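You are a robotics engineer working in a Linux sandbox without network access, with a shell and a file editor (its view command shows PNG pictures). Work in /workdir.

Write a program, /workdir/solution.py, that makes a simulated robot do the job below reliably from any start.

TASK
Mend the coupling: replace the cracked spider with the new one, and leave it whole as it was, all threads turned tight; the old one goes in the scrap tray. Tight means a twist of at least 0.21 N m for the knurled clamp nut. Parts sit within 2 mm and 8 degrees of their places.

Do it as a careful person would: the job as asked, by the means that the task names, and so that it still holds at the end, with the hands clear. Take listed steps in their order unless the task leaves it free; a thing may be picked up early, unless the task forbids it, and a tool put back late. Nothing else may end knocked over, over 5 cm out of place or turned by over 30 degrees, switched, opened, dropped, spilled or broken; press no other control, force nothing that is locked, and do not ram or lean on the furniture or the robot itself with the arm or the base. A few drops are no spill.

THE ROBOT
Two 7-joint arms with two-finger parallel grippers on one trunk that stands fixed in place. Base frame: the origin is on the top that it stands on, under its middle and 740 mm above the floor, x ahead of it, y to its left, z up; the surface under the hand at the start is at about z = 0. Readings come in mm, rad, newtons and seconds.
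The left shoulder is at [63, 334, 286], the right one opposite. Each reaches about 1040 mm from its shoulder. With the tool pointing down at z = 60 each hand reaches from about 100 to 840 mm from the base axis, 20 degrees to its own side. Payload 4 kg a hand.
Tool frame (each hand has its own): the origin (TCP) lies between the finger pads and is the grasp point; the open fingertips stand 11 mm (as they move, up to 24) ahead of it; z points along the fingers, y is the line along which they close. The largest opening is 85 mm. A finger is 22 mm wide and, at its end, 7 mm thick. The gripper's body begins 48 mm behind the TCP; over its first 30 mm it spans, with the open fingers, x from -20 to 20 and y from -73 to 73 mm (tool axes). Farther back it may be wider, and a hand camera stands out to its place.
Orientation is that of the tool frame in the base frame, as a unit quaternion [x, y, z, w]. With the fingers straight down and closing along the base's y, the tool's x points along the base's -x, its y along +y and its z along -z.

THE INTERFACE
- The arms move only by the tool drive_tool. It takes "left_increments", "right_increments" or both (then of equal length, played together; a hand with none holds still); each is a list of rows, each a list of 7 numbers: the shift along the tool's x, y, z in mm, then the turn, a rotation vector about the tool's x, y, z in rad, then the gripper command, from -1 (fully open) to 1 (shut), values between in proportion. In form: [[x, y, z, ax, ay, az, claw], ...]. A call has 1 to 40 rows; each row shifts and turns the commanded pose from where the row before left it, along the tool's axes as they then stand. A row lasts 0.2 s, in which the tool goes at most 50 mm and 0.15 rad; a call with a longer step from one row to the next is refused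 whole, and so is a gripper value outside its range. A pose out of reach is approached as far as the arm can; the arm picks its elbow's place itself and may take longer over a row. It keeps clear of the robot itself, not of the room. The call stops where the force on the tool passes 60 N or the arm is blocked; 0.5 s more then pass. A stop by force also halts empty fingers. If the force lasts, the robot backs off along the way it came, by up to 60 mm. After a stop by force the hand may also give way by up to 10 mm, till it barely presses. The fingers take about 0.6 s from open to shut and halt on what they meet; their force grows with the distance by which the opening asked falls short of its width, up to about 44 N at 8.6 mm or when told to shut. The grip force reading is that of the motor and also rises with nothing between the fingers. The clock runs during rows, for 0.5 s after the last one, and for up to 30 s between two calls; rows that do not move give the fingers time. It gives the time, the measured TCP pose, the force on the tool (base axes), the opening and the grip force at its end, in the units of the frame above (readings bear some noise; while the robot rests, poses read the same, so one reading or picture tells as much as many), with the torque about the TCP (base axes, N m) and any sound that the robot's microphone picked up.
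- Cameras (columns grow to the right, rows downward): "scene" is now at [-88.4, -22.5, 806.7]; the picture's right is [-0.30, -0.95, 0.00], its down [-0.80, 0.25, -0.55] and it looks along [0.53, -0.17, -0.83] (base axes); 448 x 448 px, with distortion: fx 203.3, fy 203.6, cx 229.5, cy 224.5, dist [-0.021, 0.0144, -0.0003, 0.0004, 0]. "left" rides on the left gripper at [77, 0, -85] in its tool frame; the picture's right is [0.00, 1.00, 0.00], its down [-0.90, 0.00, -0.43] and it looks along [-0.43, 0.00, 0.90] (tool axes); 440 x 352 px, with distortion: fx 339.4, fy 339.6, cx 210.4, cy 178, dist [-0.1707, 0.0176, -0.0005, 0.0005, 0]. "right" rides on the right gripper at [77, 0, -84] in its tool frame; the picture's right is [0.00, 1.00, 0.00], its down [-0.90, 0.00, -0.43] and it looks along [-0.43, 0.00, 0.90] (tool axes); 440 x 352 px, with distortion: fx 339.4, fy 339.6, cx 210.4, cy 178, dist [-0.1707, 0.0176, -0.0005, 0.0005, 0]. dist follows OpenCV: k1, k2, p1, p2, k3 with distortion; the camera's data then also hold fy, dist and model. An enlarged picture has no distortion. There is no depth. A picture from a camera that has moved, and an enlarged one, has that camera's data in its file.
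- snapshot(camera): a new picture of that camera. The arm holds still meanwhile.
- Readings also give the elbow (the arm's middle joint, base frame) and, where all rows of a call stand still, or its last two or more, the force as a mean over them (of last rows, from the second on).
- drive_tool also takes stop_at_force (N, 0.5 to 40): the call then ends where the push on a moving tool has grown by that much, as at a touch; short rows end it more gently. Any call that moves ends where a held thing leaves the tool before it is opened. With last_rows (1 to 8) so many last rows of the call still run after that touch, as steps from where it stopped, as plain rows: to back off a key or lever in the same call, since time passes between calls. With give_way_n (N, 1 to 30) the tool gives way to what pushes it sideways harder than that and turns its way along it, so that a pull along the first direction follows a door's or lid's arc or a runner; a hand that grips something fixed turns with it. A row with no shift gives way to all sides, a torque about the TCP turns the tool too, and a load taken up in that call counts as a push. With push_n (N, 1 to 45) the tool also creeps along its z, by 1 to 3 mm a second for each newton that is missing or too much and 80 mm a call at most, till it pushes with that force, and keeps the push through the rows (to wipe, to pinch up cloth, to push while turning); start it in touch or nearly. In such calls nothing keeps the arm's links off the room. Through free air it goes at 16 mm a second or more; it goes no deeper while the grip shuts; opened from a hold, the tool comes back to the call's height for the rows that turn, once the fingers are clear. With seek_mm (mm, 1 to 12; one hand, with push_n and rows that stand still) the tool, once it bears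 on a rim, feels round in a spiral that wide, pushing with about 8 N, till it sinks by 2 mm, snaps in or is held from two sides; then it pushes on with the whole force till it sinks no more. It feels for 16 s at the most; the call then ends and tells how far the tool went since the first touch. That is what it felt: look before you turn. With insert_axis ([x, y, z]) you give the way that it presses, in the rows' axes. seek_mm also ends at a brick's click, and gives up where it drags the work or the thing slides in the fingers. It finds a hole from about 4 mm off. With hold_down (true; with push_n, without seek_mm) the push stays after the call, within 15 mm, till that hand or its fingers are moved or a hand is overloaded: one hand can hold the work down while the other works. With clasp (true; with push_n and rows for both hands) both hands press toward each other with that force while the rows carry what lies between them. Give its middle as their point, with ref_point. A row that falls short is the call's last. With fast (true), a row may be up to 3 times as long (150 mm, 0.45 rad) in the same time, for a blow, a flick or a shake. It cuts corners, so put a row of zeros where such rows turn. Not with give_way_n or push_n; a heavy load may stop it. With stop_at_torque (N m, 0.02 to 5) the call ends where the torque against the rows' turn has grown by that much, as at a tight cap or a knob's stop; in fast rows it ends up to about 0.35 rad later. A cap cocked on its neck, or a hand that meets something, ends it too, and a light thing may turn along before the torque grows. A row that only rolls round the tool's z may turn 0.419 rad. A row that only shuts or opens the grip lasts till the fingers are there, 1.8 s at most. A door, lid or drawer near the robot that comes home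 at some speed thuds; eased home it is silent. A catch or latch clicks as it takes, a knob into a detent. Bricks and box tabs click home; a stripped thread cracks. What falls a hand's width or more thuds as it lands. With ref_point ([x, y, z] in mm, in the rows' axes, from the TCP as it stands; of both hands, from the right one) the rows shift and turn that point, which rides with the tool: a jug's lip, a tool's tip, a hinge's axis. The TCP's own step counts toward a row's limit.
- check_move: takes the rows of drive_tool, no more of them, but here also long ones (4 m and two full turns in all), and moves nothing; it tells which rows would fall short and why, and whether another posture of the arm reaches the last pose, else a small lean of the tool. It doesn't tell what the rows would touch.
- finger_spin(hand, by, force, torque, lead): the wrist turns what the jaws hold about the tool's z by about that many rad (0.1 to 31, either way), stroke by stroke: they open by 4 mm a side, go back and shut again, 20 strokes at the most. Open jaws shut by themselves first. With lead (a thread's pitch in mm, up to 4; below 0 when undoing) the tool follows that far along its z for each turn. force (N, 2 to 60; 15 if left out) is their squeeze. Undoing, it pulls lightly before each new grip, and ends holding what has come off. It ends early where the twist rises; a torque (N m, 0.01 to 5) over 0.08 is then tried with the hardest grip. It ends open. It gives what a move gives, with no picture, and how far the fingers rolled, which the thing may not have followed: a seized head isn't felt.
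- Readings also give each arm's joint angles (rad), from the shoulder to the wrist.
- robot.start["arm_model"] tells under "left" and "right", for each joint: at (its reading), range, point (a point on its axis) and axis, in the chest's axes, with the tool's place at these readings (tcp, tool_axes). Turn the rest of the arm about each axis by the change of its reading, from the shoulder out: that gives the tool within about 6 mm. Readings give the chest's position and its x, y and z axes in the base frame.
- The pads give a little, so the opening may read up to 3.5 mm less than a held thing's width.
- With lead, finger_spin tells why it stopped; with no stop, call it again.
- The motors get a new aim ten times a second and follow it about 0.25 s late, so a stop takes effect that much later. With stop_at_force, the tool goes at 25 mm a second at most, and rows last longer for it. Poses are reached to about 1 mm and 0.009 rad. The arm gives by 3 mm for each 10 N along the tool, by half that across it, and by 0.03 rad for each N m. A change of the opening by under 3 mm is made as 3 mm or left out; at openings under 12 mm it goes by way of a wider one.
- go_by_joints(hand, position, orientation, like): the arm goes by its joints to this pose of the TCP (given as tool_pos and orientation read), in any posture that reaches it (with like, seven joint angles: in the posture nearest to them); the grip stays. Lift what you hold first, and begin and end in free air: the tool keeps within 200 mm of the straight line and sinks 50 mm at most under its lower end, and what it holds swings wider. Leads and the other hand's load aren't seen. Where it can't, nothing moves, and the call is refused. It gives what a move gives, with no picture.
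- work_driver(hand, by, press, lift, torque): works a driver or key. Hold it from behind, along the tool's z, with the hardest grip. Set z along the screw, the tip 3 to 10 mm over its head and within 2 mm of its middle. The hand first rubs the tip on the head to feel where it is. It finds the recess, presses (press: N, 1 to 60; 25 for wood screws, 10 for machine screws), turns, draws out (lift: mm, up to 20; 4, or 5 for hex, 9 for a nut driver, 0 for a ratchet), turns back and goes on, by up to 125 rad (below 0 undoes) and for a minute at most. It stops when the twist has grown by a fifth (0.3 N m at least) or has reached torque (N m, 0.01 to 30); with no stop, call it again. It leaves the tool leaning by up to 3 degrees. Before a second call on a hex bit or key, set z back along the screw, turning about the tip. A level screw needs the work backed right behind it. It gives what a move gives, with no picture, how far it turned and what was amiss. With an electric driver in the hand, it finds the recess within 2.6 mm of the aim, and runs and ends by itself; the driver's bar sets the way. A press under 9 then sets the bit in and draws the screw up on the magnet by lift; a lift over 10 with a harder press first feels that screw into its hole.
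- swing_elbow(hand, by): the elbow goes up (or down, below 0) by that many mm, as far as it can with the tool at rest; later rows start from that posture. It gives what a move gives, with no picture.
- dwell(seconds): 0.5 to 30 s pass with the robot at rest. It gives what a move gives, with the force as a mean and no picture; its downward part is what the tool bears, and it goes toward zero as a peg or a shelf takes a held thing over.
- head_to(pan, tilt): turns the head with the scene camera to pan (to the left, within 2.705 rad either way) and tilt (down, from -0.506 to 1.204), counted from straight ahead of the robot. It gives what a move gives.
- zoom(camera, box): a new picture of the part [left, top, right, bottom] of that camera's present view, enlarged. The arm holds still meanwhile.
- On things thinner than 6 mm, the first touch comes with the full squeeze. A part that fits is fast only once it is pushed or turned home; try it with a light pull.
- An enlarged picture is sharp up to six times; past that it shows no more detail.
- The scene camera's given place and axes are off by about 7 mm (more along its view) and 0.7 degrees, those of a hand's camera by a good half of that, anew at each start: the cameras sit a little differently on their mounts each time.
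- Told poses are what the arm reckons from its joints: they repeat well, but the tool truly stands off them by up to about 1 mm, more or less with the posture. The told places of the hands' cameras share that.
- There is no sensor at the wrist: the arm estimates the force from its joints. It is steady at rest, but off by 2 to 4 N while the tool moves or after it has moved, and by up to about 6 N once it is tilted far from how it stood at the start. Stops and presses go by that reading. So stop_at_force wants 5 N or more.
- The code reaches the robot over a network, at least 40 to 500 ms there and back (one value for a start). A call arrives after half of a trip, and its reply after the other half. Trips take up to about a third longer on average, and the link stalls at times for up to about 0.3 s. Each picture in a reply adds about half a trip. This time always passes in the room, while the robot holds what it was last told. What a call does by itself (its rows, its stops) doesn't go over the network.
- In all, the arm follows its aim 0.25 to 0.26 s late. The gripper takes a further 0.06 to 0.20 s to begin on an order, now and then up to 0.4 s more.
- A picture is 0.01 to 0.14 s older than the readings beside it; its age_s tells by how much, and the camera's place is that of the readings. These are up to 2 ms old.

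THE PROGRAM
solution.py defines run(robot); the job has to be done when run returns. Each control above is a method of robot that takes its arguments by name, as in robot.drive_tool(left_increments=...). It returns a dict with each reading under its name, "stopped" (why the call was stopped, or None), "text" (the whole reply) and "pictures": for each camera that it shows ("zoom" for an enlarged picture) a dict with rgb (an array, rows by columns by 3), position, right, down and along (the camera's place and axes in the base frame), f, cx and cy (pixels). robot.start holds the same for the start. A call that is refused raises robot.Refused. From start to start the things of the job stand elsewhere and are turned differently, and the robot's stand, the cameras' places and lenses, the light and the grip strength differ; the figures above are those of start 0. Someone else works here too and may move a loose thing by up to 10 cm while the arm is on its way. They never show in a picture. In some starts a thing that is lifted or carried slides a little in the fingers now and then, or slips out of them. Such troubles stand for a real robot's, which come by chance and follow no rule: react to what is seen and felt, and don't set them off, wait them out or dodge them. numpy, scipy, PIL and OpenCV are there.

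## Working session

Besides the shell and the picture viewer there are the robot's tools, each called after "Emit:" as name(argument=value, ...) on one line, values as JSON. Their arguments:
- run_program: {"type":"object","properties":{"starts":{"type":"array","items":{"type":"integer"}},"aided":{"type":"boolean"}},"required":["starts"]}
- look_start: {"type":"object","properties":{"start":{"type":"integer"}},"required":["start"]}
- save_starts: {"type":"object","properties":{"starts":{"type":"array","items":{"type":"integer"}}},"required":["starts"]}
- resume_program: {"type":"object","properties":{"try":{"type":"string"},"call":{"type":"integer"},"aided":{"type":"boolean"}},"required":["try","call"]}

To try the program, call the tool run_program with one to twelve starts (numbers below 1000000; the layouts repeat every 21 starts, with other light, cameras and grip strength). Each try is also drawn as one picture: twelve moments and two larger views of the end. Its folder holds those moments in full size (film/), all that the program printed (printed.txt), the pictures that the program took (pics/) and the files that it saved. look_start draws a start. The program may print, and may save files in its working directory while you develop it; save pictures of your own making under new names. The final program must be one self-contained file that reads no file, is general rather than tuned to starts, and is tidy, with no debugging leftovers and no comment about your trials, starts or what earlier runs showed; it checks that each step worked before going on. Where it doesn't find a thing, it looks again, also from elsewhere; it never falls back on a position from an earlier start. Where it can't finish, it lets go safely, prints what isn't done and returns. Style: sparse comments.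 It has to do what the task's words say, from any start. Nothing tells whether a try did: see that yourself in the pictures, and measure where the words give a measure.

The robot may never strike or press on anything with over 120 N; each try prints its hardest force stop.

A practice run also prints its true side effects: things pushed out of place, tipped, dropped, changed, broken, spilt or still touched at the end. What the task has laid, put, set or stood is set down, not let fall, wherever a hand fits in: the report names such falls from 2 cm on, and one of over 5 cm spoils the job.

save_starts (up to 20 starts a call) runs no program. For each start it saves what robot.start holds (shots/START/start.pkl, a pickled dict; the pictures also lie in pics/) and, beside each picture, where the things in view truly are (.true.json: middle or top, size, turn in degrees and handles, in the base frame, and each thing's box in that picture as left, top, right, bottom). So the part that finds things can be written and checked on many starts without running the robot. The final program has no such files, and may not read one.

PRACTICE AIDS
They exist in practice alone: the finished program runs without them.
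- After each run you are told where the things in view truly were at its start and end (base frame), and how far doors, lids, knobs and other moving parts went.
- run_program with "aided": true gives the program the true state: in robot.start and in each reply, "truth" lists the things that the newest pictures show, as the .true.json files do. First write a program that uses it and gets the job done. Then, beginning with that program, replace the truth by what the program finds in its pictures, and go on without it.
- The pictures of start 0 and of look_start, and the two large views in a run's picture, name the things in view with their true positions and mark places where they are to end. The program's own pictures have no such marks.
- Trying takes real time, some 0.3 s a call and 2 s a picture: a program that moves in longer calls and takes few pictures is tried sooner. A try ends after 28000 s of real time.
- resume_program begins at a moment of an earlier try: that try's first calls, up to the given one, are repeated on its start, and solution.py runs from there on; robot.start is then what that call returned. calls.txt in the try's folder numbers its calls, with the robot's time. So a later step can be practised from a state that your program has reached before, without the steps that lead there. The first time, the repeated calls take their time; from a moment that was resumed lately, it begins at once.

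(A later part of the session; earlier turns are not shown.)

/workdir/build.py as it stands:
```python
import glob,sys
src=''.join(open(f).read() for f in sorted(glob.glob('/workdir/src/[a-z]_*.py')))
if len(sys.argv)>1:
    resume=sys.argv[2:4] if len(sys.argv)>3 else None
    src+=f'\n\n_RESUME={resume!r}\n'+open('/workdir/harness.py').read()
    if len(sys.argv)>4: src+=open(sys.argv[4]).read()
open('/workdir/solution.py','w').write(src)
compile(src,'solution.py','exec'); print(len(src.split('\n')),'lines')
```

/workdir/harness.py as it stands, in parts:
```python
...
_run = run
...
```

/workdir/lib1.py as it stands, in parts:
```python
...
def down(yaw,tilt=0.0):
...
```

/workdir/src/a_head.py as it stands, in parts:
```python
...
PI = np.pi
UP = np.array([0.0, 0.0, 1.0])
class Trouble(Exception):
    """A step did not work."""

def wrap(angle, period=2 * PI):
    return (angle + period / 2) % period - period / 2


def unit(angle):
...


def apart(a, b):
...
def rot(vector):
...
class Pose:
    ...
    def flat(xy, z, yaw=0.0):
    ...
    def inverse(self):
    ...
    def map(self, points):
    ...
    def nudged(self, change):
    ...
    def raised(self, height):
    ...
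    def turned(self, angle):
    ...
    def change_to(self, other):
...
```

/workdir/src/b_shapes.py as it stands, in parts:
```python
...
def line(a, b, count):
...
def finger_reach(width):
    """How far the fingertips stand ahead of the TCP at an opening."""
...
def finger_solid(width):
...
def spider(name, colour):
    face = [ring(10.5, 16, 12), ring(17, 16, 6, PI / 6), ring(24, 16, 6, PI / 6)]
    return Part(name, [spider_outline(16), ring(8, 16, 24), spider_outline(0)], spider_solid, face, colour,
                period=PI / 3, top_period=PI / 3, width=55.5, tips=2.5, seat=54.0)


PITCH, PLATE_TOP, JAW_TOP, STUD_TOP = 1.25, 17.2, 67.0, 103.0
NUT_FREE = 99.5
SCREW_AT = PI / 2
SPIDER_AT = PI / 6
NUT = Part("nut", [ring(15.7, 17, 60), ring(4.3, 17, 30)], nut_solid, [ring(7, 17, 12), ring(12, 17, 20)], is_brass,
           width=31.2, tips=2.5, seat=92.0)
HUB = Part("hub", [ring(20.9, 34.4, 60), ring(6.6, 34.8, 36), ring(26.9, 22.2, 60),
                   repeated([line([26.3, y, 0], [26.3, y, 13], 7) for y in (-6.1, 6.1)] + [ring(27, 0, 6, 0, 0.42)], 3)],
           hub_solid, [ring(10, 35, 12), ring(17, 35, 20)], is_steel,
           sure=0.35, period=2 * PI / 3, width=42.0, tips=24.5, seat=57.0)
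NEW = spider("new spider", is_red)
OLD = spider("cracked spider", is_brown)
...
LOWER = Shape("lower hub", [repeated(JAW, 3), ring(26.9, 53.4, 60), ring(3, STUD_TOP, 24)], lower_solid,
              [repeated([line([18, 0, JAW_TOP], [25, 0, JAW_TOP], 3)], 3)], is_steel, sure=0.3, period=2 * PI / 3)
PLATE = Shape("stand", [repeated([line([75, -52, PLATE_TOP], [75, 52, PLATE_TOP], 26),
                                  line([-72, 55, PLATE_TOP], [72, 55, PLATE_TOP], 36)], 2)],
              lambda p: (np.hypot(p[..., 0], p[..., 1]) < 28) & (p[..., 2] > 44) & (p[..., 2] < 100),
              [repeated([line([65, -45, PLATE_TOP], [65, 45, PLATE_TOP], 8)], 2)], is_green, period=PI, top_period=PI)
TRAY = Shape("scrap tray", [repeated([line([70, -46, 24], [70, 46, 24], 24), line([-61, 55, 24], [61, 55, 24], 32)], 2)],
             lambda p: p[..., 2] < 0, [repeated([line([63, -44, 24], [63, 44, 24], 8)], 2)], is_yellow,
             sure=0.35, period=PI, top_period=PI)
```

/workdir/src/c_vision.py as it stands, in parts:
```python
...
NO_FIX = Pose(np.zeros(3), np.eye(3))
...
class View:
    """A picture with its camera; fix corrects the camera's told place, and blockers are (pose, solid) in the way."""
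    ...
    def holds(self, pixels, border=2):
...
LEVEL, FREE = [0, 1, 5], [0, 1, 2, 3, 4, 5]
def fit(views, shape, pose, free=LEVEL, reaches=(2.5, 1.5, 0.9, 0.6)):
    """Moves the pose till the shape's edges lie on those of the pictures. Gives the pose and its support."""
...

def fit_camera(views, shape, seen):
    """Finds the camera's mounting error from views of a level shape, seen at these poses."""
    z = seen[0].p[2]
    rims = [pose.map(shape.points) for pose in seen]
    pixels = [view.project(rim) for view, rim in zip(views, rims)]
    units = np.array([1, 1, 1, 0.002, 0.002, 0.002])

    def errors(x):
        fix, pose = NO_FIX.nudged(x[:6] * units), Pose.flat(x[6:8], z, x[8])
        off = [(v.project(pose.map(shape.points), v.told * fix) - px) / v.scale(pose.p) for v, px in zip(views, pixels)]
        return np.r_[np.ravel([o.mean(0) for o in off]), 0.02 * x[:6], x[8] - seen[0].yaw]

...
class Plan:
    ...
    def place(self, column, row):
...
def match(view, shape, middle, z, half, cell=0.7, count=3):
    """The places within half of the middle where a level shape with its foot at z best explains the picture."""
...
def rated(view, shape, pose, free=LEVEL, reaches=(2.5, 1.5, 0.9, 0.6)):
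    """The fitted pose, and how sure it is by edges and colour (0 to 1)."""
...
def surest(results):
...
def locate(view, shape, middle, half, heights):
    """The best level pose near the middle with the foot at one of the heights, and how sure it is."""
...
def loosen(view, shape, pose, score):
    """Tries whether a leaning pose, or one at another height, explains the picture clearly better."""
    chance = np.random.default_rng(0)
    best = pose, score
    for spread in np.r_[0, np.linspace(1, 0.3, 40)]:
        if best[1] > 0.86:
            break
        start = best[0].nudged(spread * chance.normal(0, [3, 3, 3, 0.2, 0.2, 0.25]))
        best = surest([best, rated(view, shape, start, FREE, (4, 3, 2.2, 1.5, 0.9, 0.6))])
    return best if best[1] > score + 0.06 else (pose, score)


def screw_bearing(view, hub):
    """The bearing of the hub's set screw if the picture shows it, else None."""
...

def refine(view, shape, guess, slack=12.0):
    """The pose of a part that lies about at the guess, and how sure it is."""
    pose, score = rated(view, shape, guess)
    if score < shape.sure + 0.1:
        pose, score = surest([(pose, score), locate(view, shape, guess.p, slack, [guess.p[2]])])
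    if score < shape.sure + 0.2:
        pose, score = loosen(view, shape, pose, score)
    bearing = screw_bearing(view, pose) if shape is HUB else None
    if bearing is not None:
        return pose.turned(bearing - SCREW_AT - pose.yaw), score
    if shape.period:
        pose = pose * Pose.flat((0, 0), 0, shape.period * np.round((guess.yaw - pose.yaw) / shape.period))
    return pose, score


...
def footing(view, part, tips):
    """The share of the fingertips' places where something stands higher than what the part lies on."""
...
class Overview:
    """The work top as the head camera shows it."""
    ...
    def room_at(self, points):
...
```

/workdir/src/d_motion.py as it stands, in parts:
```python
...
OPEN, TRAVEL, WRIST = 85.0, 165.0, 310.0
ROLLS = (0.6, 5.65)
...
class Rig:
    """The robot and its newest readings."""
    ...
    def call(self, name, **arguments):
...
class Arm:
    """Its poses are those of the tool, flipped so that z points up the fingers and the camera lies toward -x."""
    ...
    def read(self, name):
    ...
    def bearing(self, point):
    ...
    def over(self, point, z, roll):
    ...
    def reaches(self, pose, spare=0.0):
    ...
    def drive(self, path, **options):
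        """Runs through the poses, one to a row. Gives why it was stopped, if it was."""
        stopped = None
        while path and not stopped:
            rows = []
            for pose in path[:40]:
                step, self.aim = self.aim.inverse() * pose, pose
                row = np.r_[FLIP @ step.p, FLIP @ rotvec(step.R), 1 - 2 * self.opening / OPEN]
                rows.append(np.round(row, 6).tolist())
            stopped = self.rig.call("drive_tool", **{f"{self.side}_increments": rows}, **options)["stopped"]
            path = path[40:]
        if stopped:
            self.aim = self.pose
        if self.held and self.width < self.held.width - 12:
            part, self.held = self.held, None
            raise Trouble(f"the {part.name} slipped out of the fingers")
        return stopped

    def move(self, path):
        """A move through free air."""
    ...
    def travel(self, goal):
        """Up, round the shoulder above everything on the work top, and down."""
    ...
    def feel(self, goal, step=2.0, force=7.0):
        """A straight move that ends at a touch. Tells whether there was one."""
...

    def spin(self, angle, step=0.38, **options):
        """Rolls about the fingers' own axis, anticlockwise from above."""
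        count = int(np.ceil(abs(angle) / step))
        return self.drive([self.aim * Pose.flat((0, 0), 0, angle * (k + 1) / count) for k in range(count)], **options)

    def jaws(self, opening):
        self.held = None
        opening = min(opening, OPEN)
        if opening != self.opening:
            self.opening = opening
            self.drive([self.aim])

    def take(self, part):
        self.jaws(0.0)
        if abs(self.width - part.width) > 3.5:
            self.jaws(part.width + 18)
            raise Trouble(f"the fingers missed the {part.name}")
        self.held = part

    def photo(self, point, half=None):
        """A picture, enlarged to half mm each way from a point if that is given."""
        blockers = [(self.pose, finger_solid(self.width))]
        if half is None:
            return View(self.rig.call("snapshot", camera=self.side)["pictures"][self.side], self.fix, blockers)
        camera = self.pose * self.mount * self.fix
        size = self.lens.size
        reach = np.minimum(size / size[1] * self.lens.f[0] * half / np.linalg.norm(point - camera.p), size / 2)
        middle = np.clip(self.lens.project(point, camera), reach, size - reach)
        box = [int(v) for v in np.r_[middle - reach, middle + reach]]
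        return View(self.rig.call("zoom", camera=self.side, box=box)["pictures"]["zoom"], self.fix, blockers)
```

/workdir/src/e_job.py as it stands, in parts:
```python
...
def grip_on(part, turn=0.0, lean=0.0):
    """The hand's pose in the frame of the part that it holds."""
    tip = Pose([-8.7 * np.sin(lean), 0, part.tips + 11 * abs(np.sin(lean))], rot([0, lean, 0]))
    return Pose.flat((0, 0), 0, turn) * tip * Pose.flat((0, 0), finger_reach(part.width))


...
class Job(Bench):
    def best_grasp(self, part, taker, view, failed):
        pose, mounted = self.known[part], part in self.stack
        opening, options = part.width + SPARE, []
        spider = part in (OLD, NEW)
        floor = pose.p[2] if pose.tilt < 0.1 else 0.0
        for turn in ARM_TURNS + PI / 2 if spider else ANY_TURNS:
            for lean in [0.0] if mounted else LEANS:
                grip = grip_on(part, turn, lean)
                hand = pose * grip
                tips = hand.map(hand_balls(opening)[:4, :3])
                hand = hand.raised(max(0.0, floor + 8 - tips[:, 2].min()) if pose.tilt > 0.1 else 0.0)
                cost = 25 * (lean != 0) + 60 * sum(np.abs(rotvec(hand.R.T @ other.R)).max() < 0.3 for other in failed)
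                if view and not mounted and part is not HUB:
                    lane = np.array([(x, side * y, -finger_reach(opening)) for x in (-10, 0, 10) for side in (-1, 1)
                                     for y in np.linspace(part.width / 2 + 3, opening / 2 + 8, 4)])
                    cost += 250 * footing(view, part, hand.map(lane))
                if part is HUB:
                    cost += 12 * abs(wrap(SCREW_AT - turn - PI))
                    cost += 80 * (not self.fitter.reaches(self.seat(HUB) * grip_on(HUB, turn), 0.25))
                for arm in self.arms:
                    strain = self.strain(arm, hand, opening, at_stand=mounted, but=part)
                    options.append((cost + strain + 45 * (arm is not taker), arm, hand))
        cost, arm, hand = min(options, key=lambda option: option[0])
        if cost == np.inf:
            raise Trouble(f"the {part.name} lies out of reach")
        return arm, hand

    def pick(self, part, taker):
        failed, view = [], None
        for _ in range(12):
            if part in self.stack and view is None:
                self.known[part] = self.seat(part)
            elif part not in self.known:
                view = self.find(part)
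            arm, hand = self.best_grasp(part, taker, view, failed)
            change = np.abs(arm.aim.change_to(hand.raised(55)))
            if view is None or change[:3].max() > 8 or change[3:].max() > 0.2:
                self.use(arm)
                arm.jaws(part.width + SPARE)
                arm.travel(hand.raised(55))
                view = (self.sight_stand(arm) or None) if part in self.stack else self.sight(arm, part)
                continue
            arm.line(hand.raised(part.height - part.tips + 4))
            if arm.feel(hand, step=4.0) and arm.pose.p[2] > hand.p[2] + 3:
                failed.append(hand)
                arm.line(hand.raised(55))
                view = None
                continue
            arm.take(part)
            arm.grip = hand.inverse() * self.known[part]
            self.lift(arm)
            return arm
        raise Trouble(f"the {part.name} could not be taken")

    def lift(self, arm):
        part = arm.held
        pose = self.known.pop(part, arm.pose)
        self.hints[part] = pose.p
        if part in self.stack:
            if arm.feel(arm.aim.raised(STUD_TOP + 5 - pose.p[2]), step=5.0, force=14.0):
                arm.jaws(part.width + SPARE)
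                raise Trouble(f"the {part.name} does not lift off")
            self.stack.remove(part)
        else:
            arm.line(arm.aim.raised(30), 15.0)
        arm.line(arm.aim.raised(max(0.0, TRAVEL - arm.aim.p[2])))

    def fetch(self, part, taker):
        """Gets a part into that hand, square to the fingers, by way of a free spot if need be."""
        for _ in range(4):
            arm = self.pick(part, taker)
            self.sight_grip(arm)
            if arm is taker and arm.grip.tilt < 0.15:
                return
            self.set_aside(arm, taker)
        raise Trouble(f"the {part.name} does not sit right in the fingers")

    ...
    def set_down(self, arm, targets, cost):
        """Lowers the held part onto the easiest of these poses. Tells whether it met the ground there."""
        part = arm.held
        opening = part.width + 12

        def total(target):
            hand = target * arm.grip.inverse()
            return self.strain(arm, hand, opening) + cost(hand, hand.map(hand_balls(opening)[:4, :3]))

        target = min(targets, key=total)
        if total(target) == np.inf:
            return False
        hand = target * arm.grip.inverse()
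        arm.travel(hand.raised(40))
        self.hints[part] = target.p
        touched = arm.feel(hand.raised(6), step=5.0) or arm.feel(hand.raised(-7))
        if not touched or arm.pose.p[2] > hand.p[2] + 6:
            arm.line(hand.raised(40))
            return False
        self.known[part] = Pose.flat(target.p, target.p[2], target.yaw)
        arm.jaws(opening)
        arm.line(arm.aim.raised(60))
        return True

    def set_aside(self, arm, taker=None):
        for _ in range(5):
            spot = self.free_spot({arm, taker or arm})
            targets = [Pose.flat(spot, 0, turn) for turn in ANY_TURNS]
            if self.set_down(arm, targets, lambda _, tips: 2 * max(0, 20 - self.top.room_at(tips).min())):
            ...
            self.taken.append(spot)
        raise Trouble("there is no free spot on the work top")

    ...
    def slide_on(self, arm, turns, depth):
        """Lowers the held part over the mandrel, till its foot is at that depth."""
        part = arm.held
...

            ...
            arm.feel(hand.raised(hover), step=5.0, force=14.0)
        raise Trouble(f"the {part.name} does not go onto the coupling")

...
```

View /tmp/m.png

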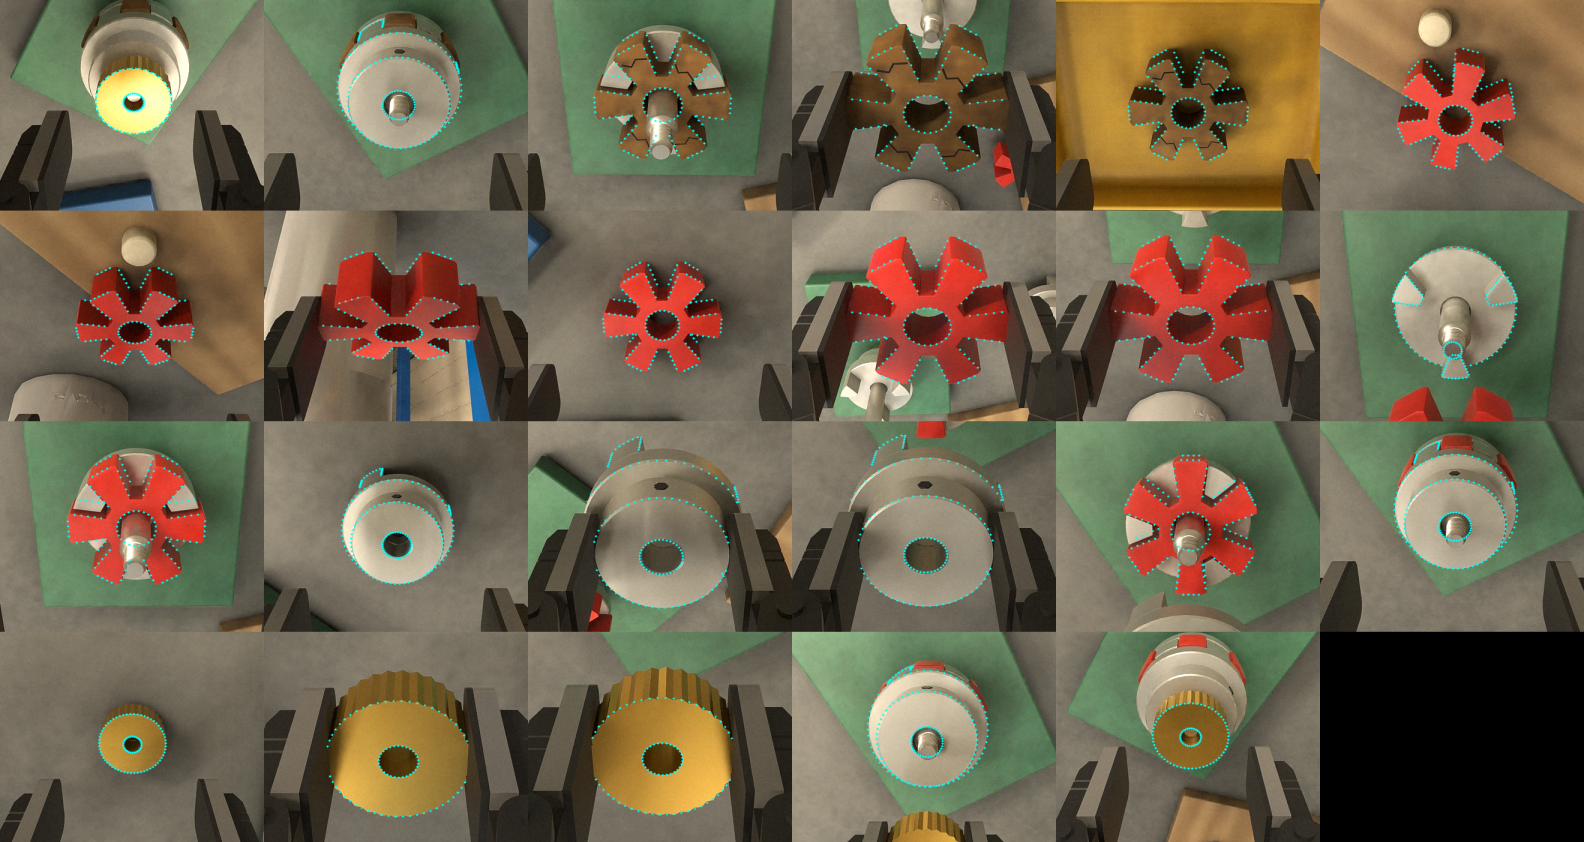

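```bash
cd /workdir && python3 - <<'E'
s=open('src/a_head.py').read()
s=s.replace('''def wrap(''','''class Dropped(Trouble):
    def __init__(self, part, place):
        super().__init__(f"the {part.name} slipped out of the fingers")
        self.part, self.place = part, place


def wrap(''',1)
open('src/a_head.py','w').write(s)

s=open('src/b_shapes.py').read()
s=s.replace("is_steel, sure=0.3, period=2 * PI / 3)","is_steel,\n              sure=0.3, period=2 * PI / 3, top_period=2 * PI / 3)")
s=s.replace("is_green, period=PI, top_period=PI)","is_green,\n              sure=0.3, period=PI, top_period=PI)")
s=s.replace("width=31.2, tips=2.5","width=31.2, tips=3.2").replace("width=55.5, tips=2.5","width=56.0, tips=3.0")
open('src/b_shapes.py','w').write(s)

s=open('src/c_vision.py').read()
s=s.replace('''def fit_camera(views, shape, seen):
    """Finds the camera's mounting error from views of a level shape, seen at these poses."""
    z = seen[0].p[2]
''','''def fit_camera(views, shape, seen, z):
    """Finds the camera's mounting error from views of a level shape at height z, which seemed to be at these poses."""
''')
s=s.replace('''        if best[1] > 0.86:
            break
        start = best[0].nudged(spread * chance.normal(0, [3, 3, 3, 0.2, 0.2, 0.25]))
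        best = surest([best, rated(view, shape, start, FREE, (4, 3, 2.2, 1.5, 0.9, 0.6))])
''','''        start = best[0].nudged(spread * chance.normal(0, [3, 3, 3, 0.2, 0.2, 0.25]))
        best = surest([best, rated(view, shape, start, FREE, (4, 3, 2.2, 1.5, 0.9, 0.6))])
        if best[1] > shape.sure + 0.28:
            break
''')
s=s.replace('''def refine(view, shape, guess, slack=12.0):''','''def refine(view, shape, guess, held=False):''')
s=s.replace('''    pose, score = rated(view, shape, guess)
    if score < shape.sure + 0.1:
        pose, score = surest([(pose, score), locate(view, shape, guess.p, slack, [guess.p[2]])])
    if score < shape.sure + 0.2:
        pose, score = loosen(view, shape, pose, score)
''','''    pose, score = rated(view, shape, guess, FREE if held else LEVEL)
    if score < shape.sure + 0.2:
        pose, score = surest([(pose, score), locate(view, shape, guess.p, 14.0, [guess.p[2]])])
    pose, score = loosen(view, shape, pose, score)
''')
s=s.replace("score + 0.06 else","score + 0.08 else")
open('src/c_vision.py','w').write(s)

s=open('src/d_motion.py').read()
s=s.replace('''raise Trouble(f"the {part.name} slipped out of the fingers")''','''raise Dropped(part, self.pose.p)''')
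a=s.index('    def spin(');b=s.index('    def jaws(')
s=s[:a]+'''    def rolling(self, angle, step=0.3):
        """The path of a roll about the fingers' own axis, anticlockwise from above."""
        count = int(np.ceil(abs(angle) / step))
        return [self.aim * Pose.flat((0, 0), 0, angle * (k + 1) / count) for k in range(count)]

'''+s[b:]
s=s.replace('''        blockers = [(self.pose, finger_solid(self.width))]
''','''        blockers = [(self.pose, finger_solid(self.width))]
        if self.held:
            blockers.append((self.pose * self.grip, self.held.solid))
''')
s=s.replace('''    def take(self, part):
        self.jaws(0.0)
        if abs(self.width - part.width) > 3.5:
            self.jaws(part.width + 18)
            raise Trouble(f"the fingers missed the {part.name}")
        self.held = part
''','''    def take(self, part, grip):
        self.jaws(0.0)
        if abs(self.width - part.width) > 3.5:
            raise Trouble(f"the fingers missed the {part.name}")
        self.held, self.grip = part, grip
''')
open('src/d_motion.py','w').write(s)
E
cat > src/e_bench.py <<'E'


# ---------------------------------------------------------------- keeping track of things

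BODY = [((0, 0), 70), ((60, 330), 50), ((60, -330), 50)]


def hand_balls(opening):
    """Balls (x, y, z, radius) that stand for the hand; the first four are the corners of the fingertips."""
    half, tip = opening / 2, 4 - finger_reach(opening)
    pairs = [(8, half + 4, tip, 4), (-8, half + 4, tip, 4), (0, half + 14, 22, 12), (0, half + 16, 62, 20)]
    body = [(0, 0, 100, 48), (-77, 0, 95, 30), (0, 0, 200, 50), (0, 0, WRIST, 55)]
    return np.array([(x, side * y, z, r) for x, y, z, r in pairs for side in (-1, 1)] + body)


def cheapest(options):
    return min(options, key=lambda option: option[0])


class Bench:
    """Knows where things are, and finds them again."""

    def __init__(self, robot):
        self.rig = Rig(robot)
        self.arms = [Arm(self.rig, "right"), Arm(self.rig, "left")]
        self.stack = [OLD, HUB, NUT]
        self.stand, self.hub_turn = None, PI / 3
        self.known, self.hints, self.lookalikes = {}, {}, {}
        self.top, self.head_error = None, np.zeros(3)

    def overview(self, picture=None):
        view = View(picture or self.rig.call("snapshot", camera="scene")["pictures"]["scene"])
        view.camera = Pose(view.told.p + self.head_error, view.told.R)
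        return Overview(view)

    def seat(self, shape):
        if shape is LOWER:
            return self.stand
        return self.stand * Pose.flat((0, 0), shape.seat, self.hub_turn if shape is HUB else SPIDER_AT)

    def on_mandrel(self, pose):
        return apart(pose.p, self.stand.p) < 10 and pose.p[2] > 45

    def clearance(self, hand, opening, at_stand=False, but=None):
        """How far the hand stays from the tall things on the work top."""
        balls = hand_balls(opening)
        points = hand.map(balls[:, :3])
        things = [(xy, radius, 400) for xy, radius in BODY] + [(xy, 45, 82) for xy in self.top.posts]
        things += [(pose.p, shape.radius, pose.p[2] + shape.height) for shape, pose in self.known.items()
                   if shape not in (but, TRAY, *self.stack)]
        if not at_stand:
            things.append((self.stand.p, 28, 110))
        gaps = [np.maximum(np.hypot(*(points[:, :2] - xy[:2]).T) - radius, points[:, 2] - top)
                for xy, radius, top in things]
        gaps.append(0.9 * (self.top.back + 0.5 * points[:, 2] - points[:, 0]))
        return float((np.min(gaps, 0) - balls[:, 3]).min())

    def strain(self, arm, hand, opening, **scope):
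        """What speaks against a pose of the hand."""
        if not (arm.reaches(hand, 0.15) and arm.reaches(hand.raised(max(0.0, TRAVEL - hand.p[2])))):
            return np.inf
        gap = self.clearance(hand, opening, **scope)
        rolling = abs(arm.roll(hand) - arm.roll(arm.aim))
        return np.inf if gap < 0 else 2 * max(0, 25 - gap) + 30 * hand.tilt + 1.5 * rolling

    def arm_for(self, point, z):
        def ease(arm):
            hand = arm.over(point, z, PI)
            return arm.reaches(hand.raised(-8)) and arm.reaches(hand.raised(TRAVEL - z)), arm.side == "right"
        return max(self.arms, key=ease)

    @property
    def fitter(self):
        return self.arm_for(self.stand.p, OLD.seat + 22)

    def park(self, but=None):
        for arm in self.arms:
            rest = arm.shoulder[:2] + (320, np.sign(arm.shoulder[1]) * 170)
            if arm is not but and (apart(arm.aim.p, rest) > 120 or arm.aim.p[2] < 280):
                arm.travel(arm.over(rest, 330, np.clip(arm.roll(arm.aim), *ROLLS)))

    def use(self, arm):
        self.park(but=arm)
        if arm.fix is NO_FIX:
            self.calibrate(arm)

    def face(self, arm, point, z, back=0.0, roll=None):
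        """Brings the hand over a point, leaning it if the point is close to the arm's base."""
        options = []
        for turn in np.r_[arm.roll(arm.aim), np.arange(0.8, 5.6, 0.39)]:
            for lean in (0.0, 0.15, 0.3, 0.45, 0.6):
                hand = arm.over(point, z, turn) * Pose.flat((back, 0), 0)
                hand = hand.nudged(np.r_[0, 0, 0, lean * unit(arm.bearing(point) + PI / 2), 0])
                cost = 60 * lean + (0 if roll is None else 40 * abs(turn - roll))
                options.append((cost + self.strain(arm, hand, arm.opening, at_stand=True), hand))
        cost, hand = cheapest(options)
        if cost < np.inf:
            arm.travel(hand)
        return cost < np.inf

    def calibrate(self, arm):
        """Finds how the hand's camera really sits, from views of the coupling's top from all sides."""
        shape = self.stack[-1] if self.stack else LOWER
        for first in (0.85, 1.25, 0.65):
            guess, views, seen = self.seat(shape), [], []
            low = next((z for z in (150, 180, 210) if arm.reaches(arm.over(guess.p, z, PI))), 240)
            for z, roll in [(low, first + 1.45 * k) for k in range(4)] + [(low + 80, first + 3.6)]:
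                arm.travel(arm.over(guess.p, z, roll))
                view = arm.photo(guess.p + UP * shape.height, 40)
                starts = match(view, shape, guess.p, guess.p[2], 22)
                pose, score = surest(rated(view, shape, start, UPRIGHT) for start in starts)
                if score > shape.sure:
                    views.append(view)
                    seen.append(pose)
            if len(views) >= 4:
                fix, pose, score = fit_camera(views, shape, seen, guess.p[2])
                if score > shape.sure:
                    arm.fix, self.stand = fix, Pose.flat(pose.p, 0, self.stand.yaw)
                    return views
            self.find_stand(arm)
        raise Trouble("the coupling cannot be seen well")

    def guesses(self, shape):
        """Where to look for a thing: where it was last, where the head camera shows it, and then everywhere."""
        last = self.hints.get(shape, Overview.MIDDLE)
        if shape in self.hints:
            yield last
        self.park()
        places = [xy for xy in self.overview().guesses(shape) if not self.is_lookalike(shape, xy)]
        yield from sorted(places, key=lambda xy: apart(xy, last))[:4]
        grid = [np.array([x, y]) for x in (170, 380) for y in (-460, -260, -60, 140)]
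        yield from sorted(grid, key=lambda xy: apart(xy, last))

    def is_lookalike(self, shape, xy):
        return any(apart(xy, other) < 25 for other in self.lookalikes.get(shape, []))

    def search(self, shape, heights, arm=None):
        """Yields the poses at which a wide view from a hand shows such a thing, with the arm that saw it."""
        for guess in self.guesses(shape):
            looker = arm or self.arm_for(guess, 260)
            self.park(but=looker)
            if shape is not PLATE:
                self.use(looker)
            if not looker.held:
                looker.jaws(OPEN)
            if self.face(looker, guess, 260, back=-35):
                pose, score = locate(looker.photo(guess), shape, guess, 135, heights)
                if score > shape.sure * (0.4 if isinstance(shape, Part) else 1) and not self.is_lookalike(shape, pose.p):
                    yield looker, pose
        raise Trouble(f"the {shape.name} is not to be seen")

    def find_stand(self, arm):
        self.hints[PLATE] = self.stand.p
        _, plate = next(self.search(PLATE, [0], arm))
        self.stand = Pose.flat(plate.p, 0, self.stand.yaw + wrap(plate.yaw - self.stand.yaw, PI))

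    def find_tray(self, arm):
        _, tray = next(self.search(TRAY, [0], arm))
        self.known[TRAY], self.hints[TRAY] = tray, tray.p
        return tray

    def find(self, part):
        near_stand = part in self.hints and apart(self.hints[part], self.stand.p) < 90
        for arm, pose in self.search(part, [0, 14] + [part.seat + 5] * near_stand):
            if self.face(arm, pose.p, max(150, pose.p[2] + 90)):
                self.known[part] = pose
                view = self.sight(arm, part)
                if part in self.known:
                    return view

    def sight(self, arm, part):
        """Measures a loose part where it should be, or else forgets that place."""
        guess = self.known.pop(part)
        view = arm.photo(guess.p + UP * part.height / 2, 50)
        pose, score = refine(view, part, guess)
        if score > part.sure:
            self.known[part], self.hints[part] = pose, pose.p
        return view

    def sight_stand(self, arm):
        """Measures the stand and its top part. If they are no longer there, it finds them and tells so."""
        top = self.stack[-1] if self.stack else LOWER
        view = arm.photo(self.stand.p + UP * (self.seat(top).p[2] + top.height), 42)
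        pose, score = refine(view, top, self.seat(top))
        if score < top.sure or apart(pose.p, self.stand.p) > 5:
            self.find_stand(arm)
            return False
        if top in (OLD, NEW):
            view.blockers.append((pose, top.solid))
            lower, score = rated(view, LOWER, self.stand)
            self.stand = lower if score > LOWER.sure else self.stand
        else:
            self.stand = Pose.flat(pose.p, 0, pose.yaw if top is LOWER else self.stand.yaw)
        if top is not LOWER:
            self.known[top] = pose
        return True

    def visit_stand(self, arm, roll=None):
        for k in range(4):
            self.face(arm, self.stand.p, 150, roll=roll if k < 2 else 1.5 * k)
            if self.sight_stand(arm):
                return
        raise Trouble("the coupling does not look as it should")

    def sight_grip(self, arm):
        """Measures how the part sits in the fingers."""
        part, guess = arm.held, arm.pose * arm.grip
        view = arm.photo(guess.p + UP * part.height / 2, part.radius + 9)
        view.blockers.pop()
        pose, score = refine(view, part, guess, held=True)
        if score > part.sure:
            arm.grip = arm.pose.inverse() * pose

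    def survey(self):
        """Finds the coupling, and notes how it is put together."""
        self.park()
        picture = self.rig.call("snapshot", camera="scene")["pictures"]["scene"]
        self.top = self.overview(picture)
        rough = (self.top.guesses(PLATE) + [Overview.MIDDLE])[0]
        self.stand = Pose.flat(rough, 0)
        self.find_stand(self.arm_for(rough, 150))
        arm = self.fitter
        self.park(but=arm)
        views = self.calibrate(arm)
        if apart(rough, self.stand.p) < 35:
            self.head_error[:2] += self.stand.p[:2] - rough
            self.top = self.overview(picture)
        self.hints.update({shape: xy for shape in (TRAY, NEW) for xy in self.top.guesses(shape)[:1]})
        self.lookalikes = {part: [xy for xy in self.top.guesses(part) if apart(xy, self.stand.p) > 110]
                           for part in (NUT, HUB)}
        plate, score = rated(arm.photo(self.stand.p), PLATE, self.stand)
        self.note_hub(views, plate.yaw if score > PLATE.sure else self.stand.yaw)
        if TRAY in self.hints:
            self.use(self.arm_for(self.hints[TRAY], 26))

    def note_hub(self, views, plate_yaw):
        """The hub's turn on the stand, by its jaws and its set screw. The stand's x points to a lower jaw."""
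        for view in views:
            view.blockers.append((self.seat(NUT), NUT.solid))
        hub, _ = surest(fit(views, HUB, Pose.flat(self.stand.p, HUB.seat, plate_yaw + turn), [0, 1]) for turn in (0, PI / 3))
        screws = [bearing - SCREW_AT for view in views if (bearing := screw_bearing(view, hub)) is not None]
        screws = [yaw for yaw in screws if abs(wrap(yaw - plate_yaw, PI / 3)) < 0.15]
        sixths = round(wrap((screws + [hub.yaw])[0] - plate_yaw) / (PI / 3))
        flip = 0 if sixths % 2 else PI
        self.stand, self.hub_turn = Pose.flat(self.stand.p, 0, plate_yaw + flip), sixths * PI / 3 - flip
E
sed -i 's/^LEVEL, FREE = .*/LEVEL, UPRIGHT, FREE = [0, 1, 5], [0, 1, 2, 5], [0, 1, 2, 3, 4, 5]/' src/c_vision.py
rm src/e_job.py
cat > src/f_handling.py <<'E'


# ---------------------------------------------------------------- taking and setting down

ARM_TURNS = np.arange(6) * PI / 3
ANY_TURNS = np.arange(24) * PI / 12
LEANS = [0.0] + [way * lean for lean in (0.2, 0.35, 0.5, 0.62) for way in (-1, 1)]
SPARE = 18.0


def grip_on(part, turn=0.0, lean=0.0):
    """The hand's pose in the frame of the part that it holds."""
    tip = Pose([-8.7 * np.sin(lean), 0, part.tips + 11 * abs(np.sin(lean))], rot([0, lean, 0]))
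    return Pose.flat((0, 0), 0, turn) * tip * Pose.flat((0, 0), finger_reach(part.width))


def fingertips(hand, opening):
    return hand.map(hand_balls(opening)[:4, :3])


def close_to(pose, other, shift, angle):
    change = pose.change_to(other)
    return np.linalg.norm(change[:3]) < shift and np.linalg.norm(change[3:]) < angle


class Handling(Bench):
    def __init__(self, robot):
        super().__init__(robot)
        self.bad_spots = []

    def best_grasp(self, part, taker, view, failed):
        pose, opening, options = self.known[part], part.width + SPARE, []
        mounted = self.on_mandrel(pose)
        lane = np.array([(x, side * y, -finger_reach(opening)) for x in (-10, 0, 10) for side in (-1, 1)
                         for y in np.linspace(part.width / 2 + 3, opening / 2 + 8, 4)])
        for turn in ARM_TURNS + PI / 2 if part in (OLD, NEW) else ANY_TURNS:
            for lean in [0.0] if mounted else LEANS:
                hand = pose * grip_on(part, turn, lean)
                hand = hand.raised(max(0.0, 5.5 - fingertips(hand, part.width)[:, 2].min()))
                cost = 25 * (lean != 0) + 60 * sum(close_to(hand, other, 20, 0.4) for other in failed)
                if part is HUB:
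                    cost += 12 * abs(wrap(SCREW_AT - turn - PI))
                    cost += 80 * (not self.fitter.reaches(self.seat(HUB) * grip_on(HUB, turn), 0.3))
                elif view and not mounted:
                    cost += 250 * footing(view, part, hand.map(lane))
                options += [(cost + 45 * (arm is not taker) + self.strain(arm, hand, opening, at_stand=mounted, but=part),
                             arm, hand) for arm in self.arms]
        cost, arm, hand = cheapest(options)
        if cost == np.inf:
            raise Trouble(f"the {part.name} lies out of reach")
        return arm, hand

    def look_for_screw(self, arm):
        for roll in (1.0, 2.4, 3.8, 5.2):
            if HUB in self.known and self.face(arm, self.known[HUB].p, 140, roll=roll):
                view = self.sight(arm, HUB)
                if HUB in self.known and screw_bearing(view, self.known[HUB]) is not None:
                    return

    def pick(self, part, taker):
        """Lifts a part, with that hand if it can. It is measured again just before the fingers go down."""
        failed, view, fresh, screw_sought = [], None, False, part is not HUB or part in self.stack
        for _ in range(14):
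            if part in self.stack and not fresh:
                self.known[part] = self.seat(part)
            elif part not in self.known:
                view, fresh = self.find(part), False
            arm, hand = self.best_grasp(part, taker, view, failed)
            if not fresh or not close_to(arm.aim, hand.raised(55), 10, 0.3):
                self.use(arm)
                arm.jaws(part.width + SPARE)
                arm.travel(hand.raised(55))
                if part in self.stack:
                    fresh = self.sight_stand(arm)
                else:
                    view, fresh = self.sight(arm, part), True
                if not screw_sought and part in self.known and screw_bearing(view, self.known[part]) is None:
                    self.look_for_screw(arm)
                    fresh, screw_sought = False, True
                continue
            arm.line(hand.raised(part.height - part.tips + 8))
            if arm.feel(hand, step=4.0) and arm.pose.p[2] > hand.p[2] + 3:
                arm.line(hand.raised(55))
                failed.append(hand)
                fresh = False
                continue
            arm.take(part, hand.inverse() * self.known[part])
            self.lift(arm)
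            return arm
        raise Trouble(f"the {part.name} could not be taken")

    def lift(self, arm):
        part, pose = arm.held, arm.pose * arm.grip
        self.known.pop(part, None)
        self.hints[part] = pose.p
        was_on = part in self.stack
        if was_on:
            self.stack.remove(part)
        if not self.on_mandrel(pose):
            arm.line(arm.aim.raised(30), 15.0)
        elif arm.feel(arm.aim.raised(max(2.0, STUD_TOP + 5 - pose.p[2])), step=5.0, force=14.0):
            arm.feel(arm.aim.raised(pose.p[2] - (arm.pose * arm.grip).p[2]))
            arm.jaws(part.width + SPARE)
            self.stack += [part] * was_on
            raise Trouble(f"the {part.name} does not lift off")
        arm.line(arm.aim.raised(max(0.0, TRAVEL - arm.aim.p[2])))

    def fetch(self, part, taker):
        """Gets a part into that hand, square to the fingers, by way of a free spot if need be."""
        for _ in range(4):
            arm = self.pick(part, taker)
            if arm is taker and arm.grip.tilt < 0.15:
                return
            self.set_aside(arm, taker)
        raise Trouble(f"the {part.name} does not sit right in the fingers")

    def free_spot(self, arms):
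        xy = self.top.plan.xy
        things = [(at, radius + 35) for at, radius in BODY] + [(at, 68) for at in [self.stand.p] + self.top.posts]
        things += [(pose.p, 62 if shape is TRAY else shape.radius + 8) for shape, pose in self.known.items()]
        things += [(at, 30) for at in self.bad_spots]
        room = np.min([self.top.room, xy[..., 0] - 60] + [np.linalg.norm(xy - at[:2], axis=2) - r for at, r in things], 0)
        merit = np.minimum(room, 62) - 0.05 * np.linalg.norm(xy - self.stand.p[:2], axis=2)
        for arm in arms:
            far = np.linalg.norm(xy - arm.shoulder[:2], axis=2)
            merit[(far < 280) | (far > 650)] -= 100
        return xy[np.unravel_index(merit.argmax(), merit.shape)]

    def set_down(self, arm, targets, cost):
        """Lowers the held part onto the easiest of these poses. Tells whether it met the ground there."""
        part = arm.held
        opening = part.width + 12
        for measured in range(4):
            hands = [target * arm.grip.inverse() for target in targets]
            total, hand = cheapest((self.strain(arm, hand, opening) + cost(hand), hand) for hand in hands)
            if total == np.inf:
                return False
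            if measured and close_to(arm.aim, hand.raised(40), 15, 0.35):
                break
            arm.travel(hand.raised(40))
            self.sight_grip(arm)
        arm.line(hand.raised(28))
        touched = arm.feel(hand.raised(7), step=5.0) or arm.feel(hand.raised(-8))
        if not touched or arm.pose.p[2] > hand.p[2] + 6:
            arm.line(hand.raised(40))
            return False
        self.known[part] = hand * arm.grip
        self.hints[part] = self.known[part].p
        arm.jaws(opening)
        arm.line(arm.aim.raised(60))
        return True

    def set_aside(self, arm, taker=None):
        def crowding(hand):
            return 2 * max(0, 20 - self.top.room_at(fingertips(hand, arm.width + 12)).min())

        for _ in range(5):
            spot = self.free_spot({arm, taker or arm})
            if self.set_down(arm, [Pose.flat(spot, 0, turn) for turn in ANY_TURNS], crowding):
                return
            self.bad_spots.append(spot)
        raise Trouble("there is no free spot on the work top")

    def slide_on(self, arm, turns, depth):
        """Lowers the held part over the mandrel, till its foot is at that depth."""
        part, hover = arm.held, STUD_TOP + 10 - depth

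        def hand_for(turn):
            if part is HUB and NEW in self.known:
                turn += wrap(self.known[NEW].yaw - self.seat(NEW).yaw, PI / 3)
            return Pose.flat(self.stand.p, depth, self.seat(part).yaw + turn) * arm.grip.inverse()

        for _ in range(5):
            cost, turn = cheapest((self.strain(arm, hand_for(t), part.width + SPARE, at_stand=True), t) for t in turns)
            if cost == np.inf:
                break
            arm.travel(hand_for(turn).raised(hover + 5) * Pose.flat((35, 0), 0))
            self.sight_grip(arm)
            if arm.grip.tilt > 0.15:
                break
            if not self.sight_stand(arm):
                continue
            hand = hand_for(turn)
            arm.line(hand.raised(hover))
            arm.line(hand.raised(hover - 5))
            for twist in (0.0, 0.05, -0.05, 0.1, -0.1):
                goal = hand.turned(twist)
                if twist:
                    arm.drive([goal.raised(arm.pose.p[2] - hand.p[2] + 2.5)])
                arm.feel(goal.raised(-4))
                short = arm.pose.p[2] - hand.p[2]
                if short < 2.0:
                    return
                if depth + short > 80:
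                    break
            arm.feel(hand.raised(hover), step=5.0, force=14.0)
        raise Trouble(f"the {part.name} does not go onto the coupling")
E
cat > src/g_job.py <<'E'


# ---------------------------------------------------------------- the job

TIGHT = 0.21
NUT_GRIP = grip_on(NUT)


class Job(Handling):
    def grip_nut(self, arm, foot, roll):
        """Takes a new grip on the nut, whose foot is at that height."""
        hand = arm.over(self.stand.p, foot + NUT_GRIP.p[2], roll)
        arm.jaws(NUT.width + 13)
        if arm.aim.p[2] > hand.p[2] + 10:
            arm.line(hand.raised(22))
            if arm.feel(hand, step=4.0) and arm.pose.p[2] > hand.p[2] + 3:
                raise Trouble("the fingers do not get round the nut")
        else:
            arm.move(arm.rolling(roll - arm.roll(arm.aim), 0.38))
            arm.line(hand)
        arm.take(NUT, NUT_GRIP.inverse())

    def stroke(self, arm, roll, **options):
        """Turns the nut to that roll of the hand. Gives how far it rose by that, and whether the turn was stopped."""
        start = arm.roll(arm.aim)
        arm.drive([arm.aim.raised(np.sign(roll - start))])
        stopped = arm.drive(arm.rolling(roll - start), **options)
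        return (arm.roll(arm.aim) - start) * PITCH / (2 * PI), bool(stopped)

    def nut_holds(self, arm):
        """A light pull tells whether the nut is on its thread."""
        before = arm.pose.p[2]
        arm.drive([arm.aim.raised(2.5)])
        if arm.pose.p[2] > before + 1.2:
            return False
        arm.drive([arm.aim.raised(-2.5)])
        return True

    def unscrew(self):
        arm = self.fitter
        self.use(arm)
        self.visit_stand(arm, ROLLS[0])
        foot = self.known[NUT].p[2]
        for _ in range(16):
            self.grip_nut(arm, min(foot, NUT_FREE), ROLLS[0])
            foot += self.stroke(arm, ROLLS[1])[0]
            if not self.nut_holds(arm):
                self.lift(arm)
                return arm
        raise Trouble("the nut does not come off")

    def find_lost(self, part):
        if part not in self.stack and part not in self.known:
            self.find(part)
        if part is NUT and part not in self.stack and self.on_mandrel(self.known[NUT]):
            self.stack.append(NUT)

    def take_off(self, part):
        self.find_lost(part)
        if part is NUT and part in self.stack:
            self.set_aside(self.unscrew())
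        elif part in self.stack or apart(self.known[part].p, self.stand.p) < 100:
            self.set_aside(self.pick(part, self.fitter))

    def scrap_old_spider(self):
        if TRAY not in self.hints:
            self.find_tray(None)
        arm = self.arm_for(self.hints[TRAY], 26)
        self.fetch(OLD, arm)
        tray = self.find_tray(arm)
        targets = [tray * Pose.flat((0, 0), 4, turn) for turn in ANY_TURNS]
        targets += [target.nudged(np.r_[0, 0, 0, lean * unit(arm.bearing(tray.p) + PI / 2), 0])
                    for target in targets for lean in (0.1, 0.2)]
        if not self.set_down(arm, targets, lambda hand: 40 * abs(np.cos(hand.yaw - tray.yaw)) + 100 * hand.tilt):
            raise Trouble("the cracked spider does not get into the tray")
        self.sight(arm, OLD)
        if OLD not in self.known or self.known[OLD].p[2] > 12:
            raise Trouble("the cracked spider does not lie in the tray")

    def put_on(self, part):
        arm = self.fitter
        self.fetch(part, arm)
        self.slide_on(arm, ARM_TURNS if part is NEW else [0.0], part.seat)
        arm.jaws(part.width + SPARE)
        self.check_seat(arm, part)

    def check_seat(self, arm, part):
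        """Looks whether the part sits in its place; if not, it counts as loose."""
        self.known[part], self.hints[part] = self.seat(part), self.stand.p
        self.face(arm, self.stand.p, 150)
        self.sight(arm, part)
        if part not in self.known or not close_to(self.known[part], self.seat(part), 2.5, 0.1):
            raise Trouble(f"the {part.name} does not sit right")
        self.stack.append(part)

    def twist(self, arm, count):
        """The twist after each of some short turns; a single reading is too unsteady."""
        readings = []
        for _ in range(count):
            arm.drive(arm.rolling(-0.06))
            readings.append(arm.read("ft_torque")[2])
        return readings

    def is_tight(self, arm):
        """Turns the nut finger tight, and compares the twist with what the empty hand reads."""
        loaded = np.mean(self.twist(arm, 14)[4:])
        arm.jaws(NUT.width + 13)
        return loaded > 0.08 and loaded - np.mean(self.twist(arm, 8)) > TIGHT + 0.02

    def start_thread(self, arm):
        self.fetch(NUT, arm)
        self.slide_on(arm, ANY_TURNS, NUT_FREE)
        self.stack.append(NUT)
        foot = NUT_FREE
        for _ in range(3):
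            self.grip_nut(arm, foot, ROLLS[1])
            rise, _ = self.stroke(arm, ROLLS[0])
            if self.nut_holds(arm):
                return foot + rise
            arm.feel(arm.aim.raised(-6))
        self.lift(arm)
        raise Trouble("the nut does not take on its thread")

    def screw_on(self):
        arm = self.fitter
        if NUT in self.known or NUT not in self.stack:
            self.find_lost(NUT)
        if NUT in self.stack:
            self.use(arm)
            self.visit_stand(arm, ROLLS[1])
            foot = self.known[NUT].p[2]
        else:
            foot = self.start_thread(arm)
        stiff = False
        for _ in range(20):
            self.grip_nut(arm, max(foot, NUT.seat), ROLLS[1])
            if not stiff and foot > NUT.seat - 0.6:
                rise, stiff = self.stroke(arm, ROLLS[0], stop_at_torque=0.25)
                foot += rise
            elif self.is_tight(arm):
                return self.check_nut(arm)
            else:
                foot, stiff = max(foot - 0.15, NUT.seat), False
        raise Trouble("the nut does not get tight")

    def check_nut(self, arm):
        """Two views give the nut's height. A nut that is tight but stands high comes off again."""
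        views = []
        for roll in (4.4, 1.8):
            self.face(arm, self.stand.p, 150, roll=roll)
            views.append(arm.photo(self.stand.p + UP * 105, 36))
        nut, _ = surest(fit(views, NUT, self.seat(NUT).raised(rise), UPRIGHT) for rise in (0, 3, 6))
        if nut.p[2] > NUT.seat + 1.2:
            self.set_aside(self.unscrew())
            raise Trouble("the nut jams before it is down")

    def recover(self, trouble):
        """Brings the hands up after a mishap, and sets aside what they still hold."""
        if isinstance(trouble, Dropped):
            self.hints[trouble.part] = trouble.place
        for arm in self.arms:
            if arm.held in self.stack or not arm.held and not arm.opening:
                arm.jaws(max(arm.width, NUT.width) + 14)
            if arm.aim.p[2] < TRAVEL - 1:
                arm.feel(arm.aim.raised(TRAVEL - arm.aim.p[2]), step=5.0, force=14.0)
            if arm.held:
                self.set_aside(arm)

    def attempt(self, step, *arguments):
        trouble = None
        for _ in range(6):
            try:
                if trouble:
                    self.recover(trouble)
                return step(*arguments)
            except Trouble as error:
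                trouble = error
                print(f"Trouble: {error}.")
        raise trouble

    def let_go(self):
        """Lowers whatever is still held till it rests on something, and takes the hands away."""
        for arm in self.arms:
            if arm.held and arm.held not in self.stack:
                arm.feel(arm.aim.raised(15 - arm.aim.p[2]), step=3.0)
            arm.jaws(max(arm.width + 14, arm.opening))
            arm.line(arm.aim.raised(max(0.0, TRAVEL - arm.aim.p[2])))
        self.park()


def run(robot):
    job = Job(robot)
    steps = [("find the coupling", job.survey),
             ("take off the nut", job.take_off, NUT),
             ("take off the hub", job.take_off, HUB),
             ("put the cracked spider in the scrap tray", job.scrap_old_spider),
             ("fit the new spider", job.put_on, NEW),
             ("fit the hub", job.put_on, HUB),
             ("tighten the nut", job.screw_on)]
    try:
        while steps:
            job.attempt(*steps[0][1:])
            steps.pop(0)
        print("The coupling is mended.")
    except Trouble:
        print("Not done: " + "; ".join(name for name, *_ in steps) + ".")
    try:
        job.attempt(job.let_go)
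    except Trouble:
        print("The hands could not be taken away.")
E
python3 - <<'E'
s=open('/workdir/src/g_job.py').read()
s=s.replace('''        if NUT in self.known or NUT not in self.stack:
            self.find_lost(NUT)
''','''        self.find_lost(NUT)
''')
open('/workdir/src/g_job.py','w').write(s)
E
python3 build.py dev; python3 -m pyflakes solution.py
```

```text
1435 lines
python3.13: No module named pyflakes
```

```bash
cd /workdir && wc -l src/*.py harness.py solution.py; grep -c '^$' solution.py; grep -n '^def \|^class ' solution.py | awk -F'[ (:]' '{print $3}' | sort | uniq -d
```

```text
    77 src/a_head.py
   157 src/b_shapes.py
   358 src/c_vision.py
   159 src/d_motion.py
   245 src/e_bench.py
   197 src/f_handling.py
   209 src/g_job.py
    35 src/survey.py
    29 harness.py
  1434 solution.py
  2900 total
257
run
```

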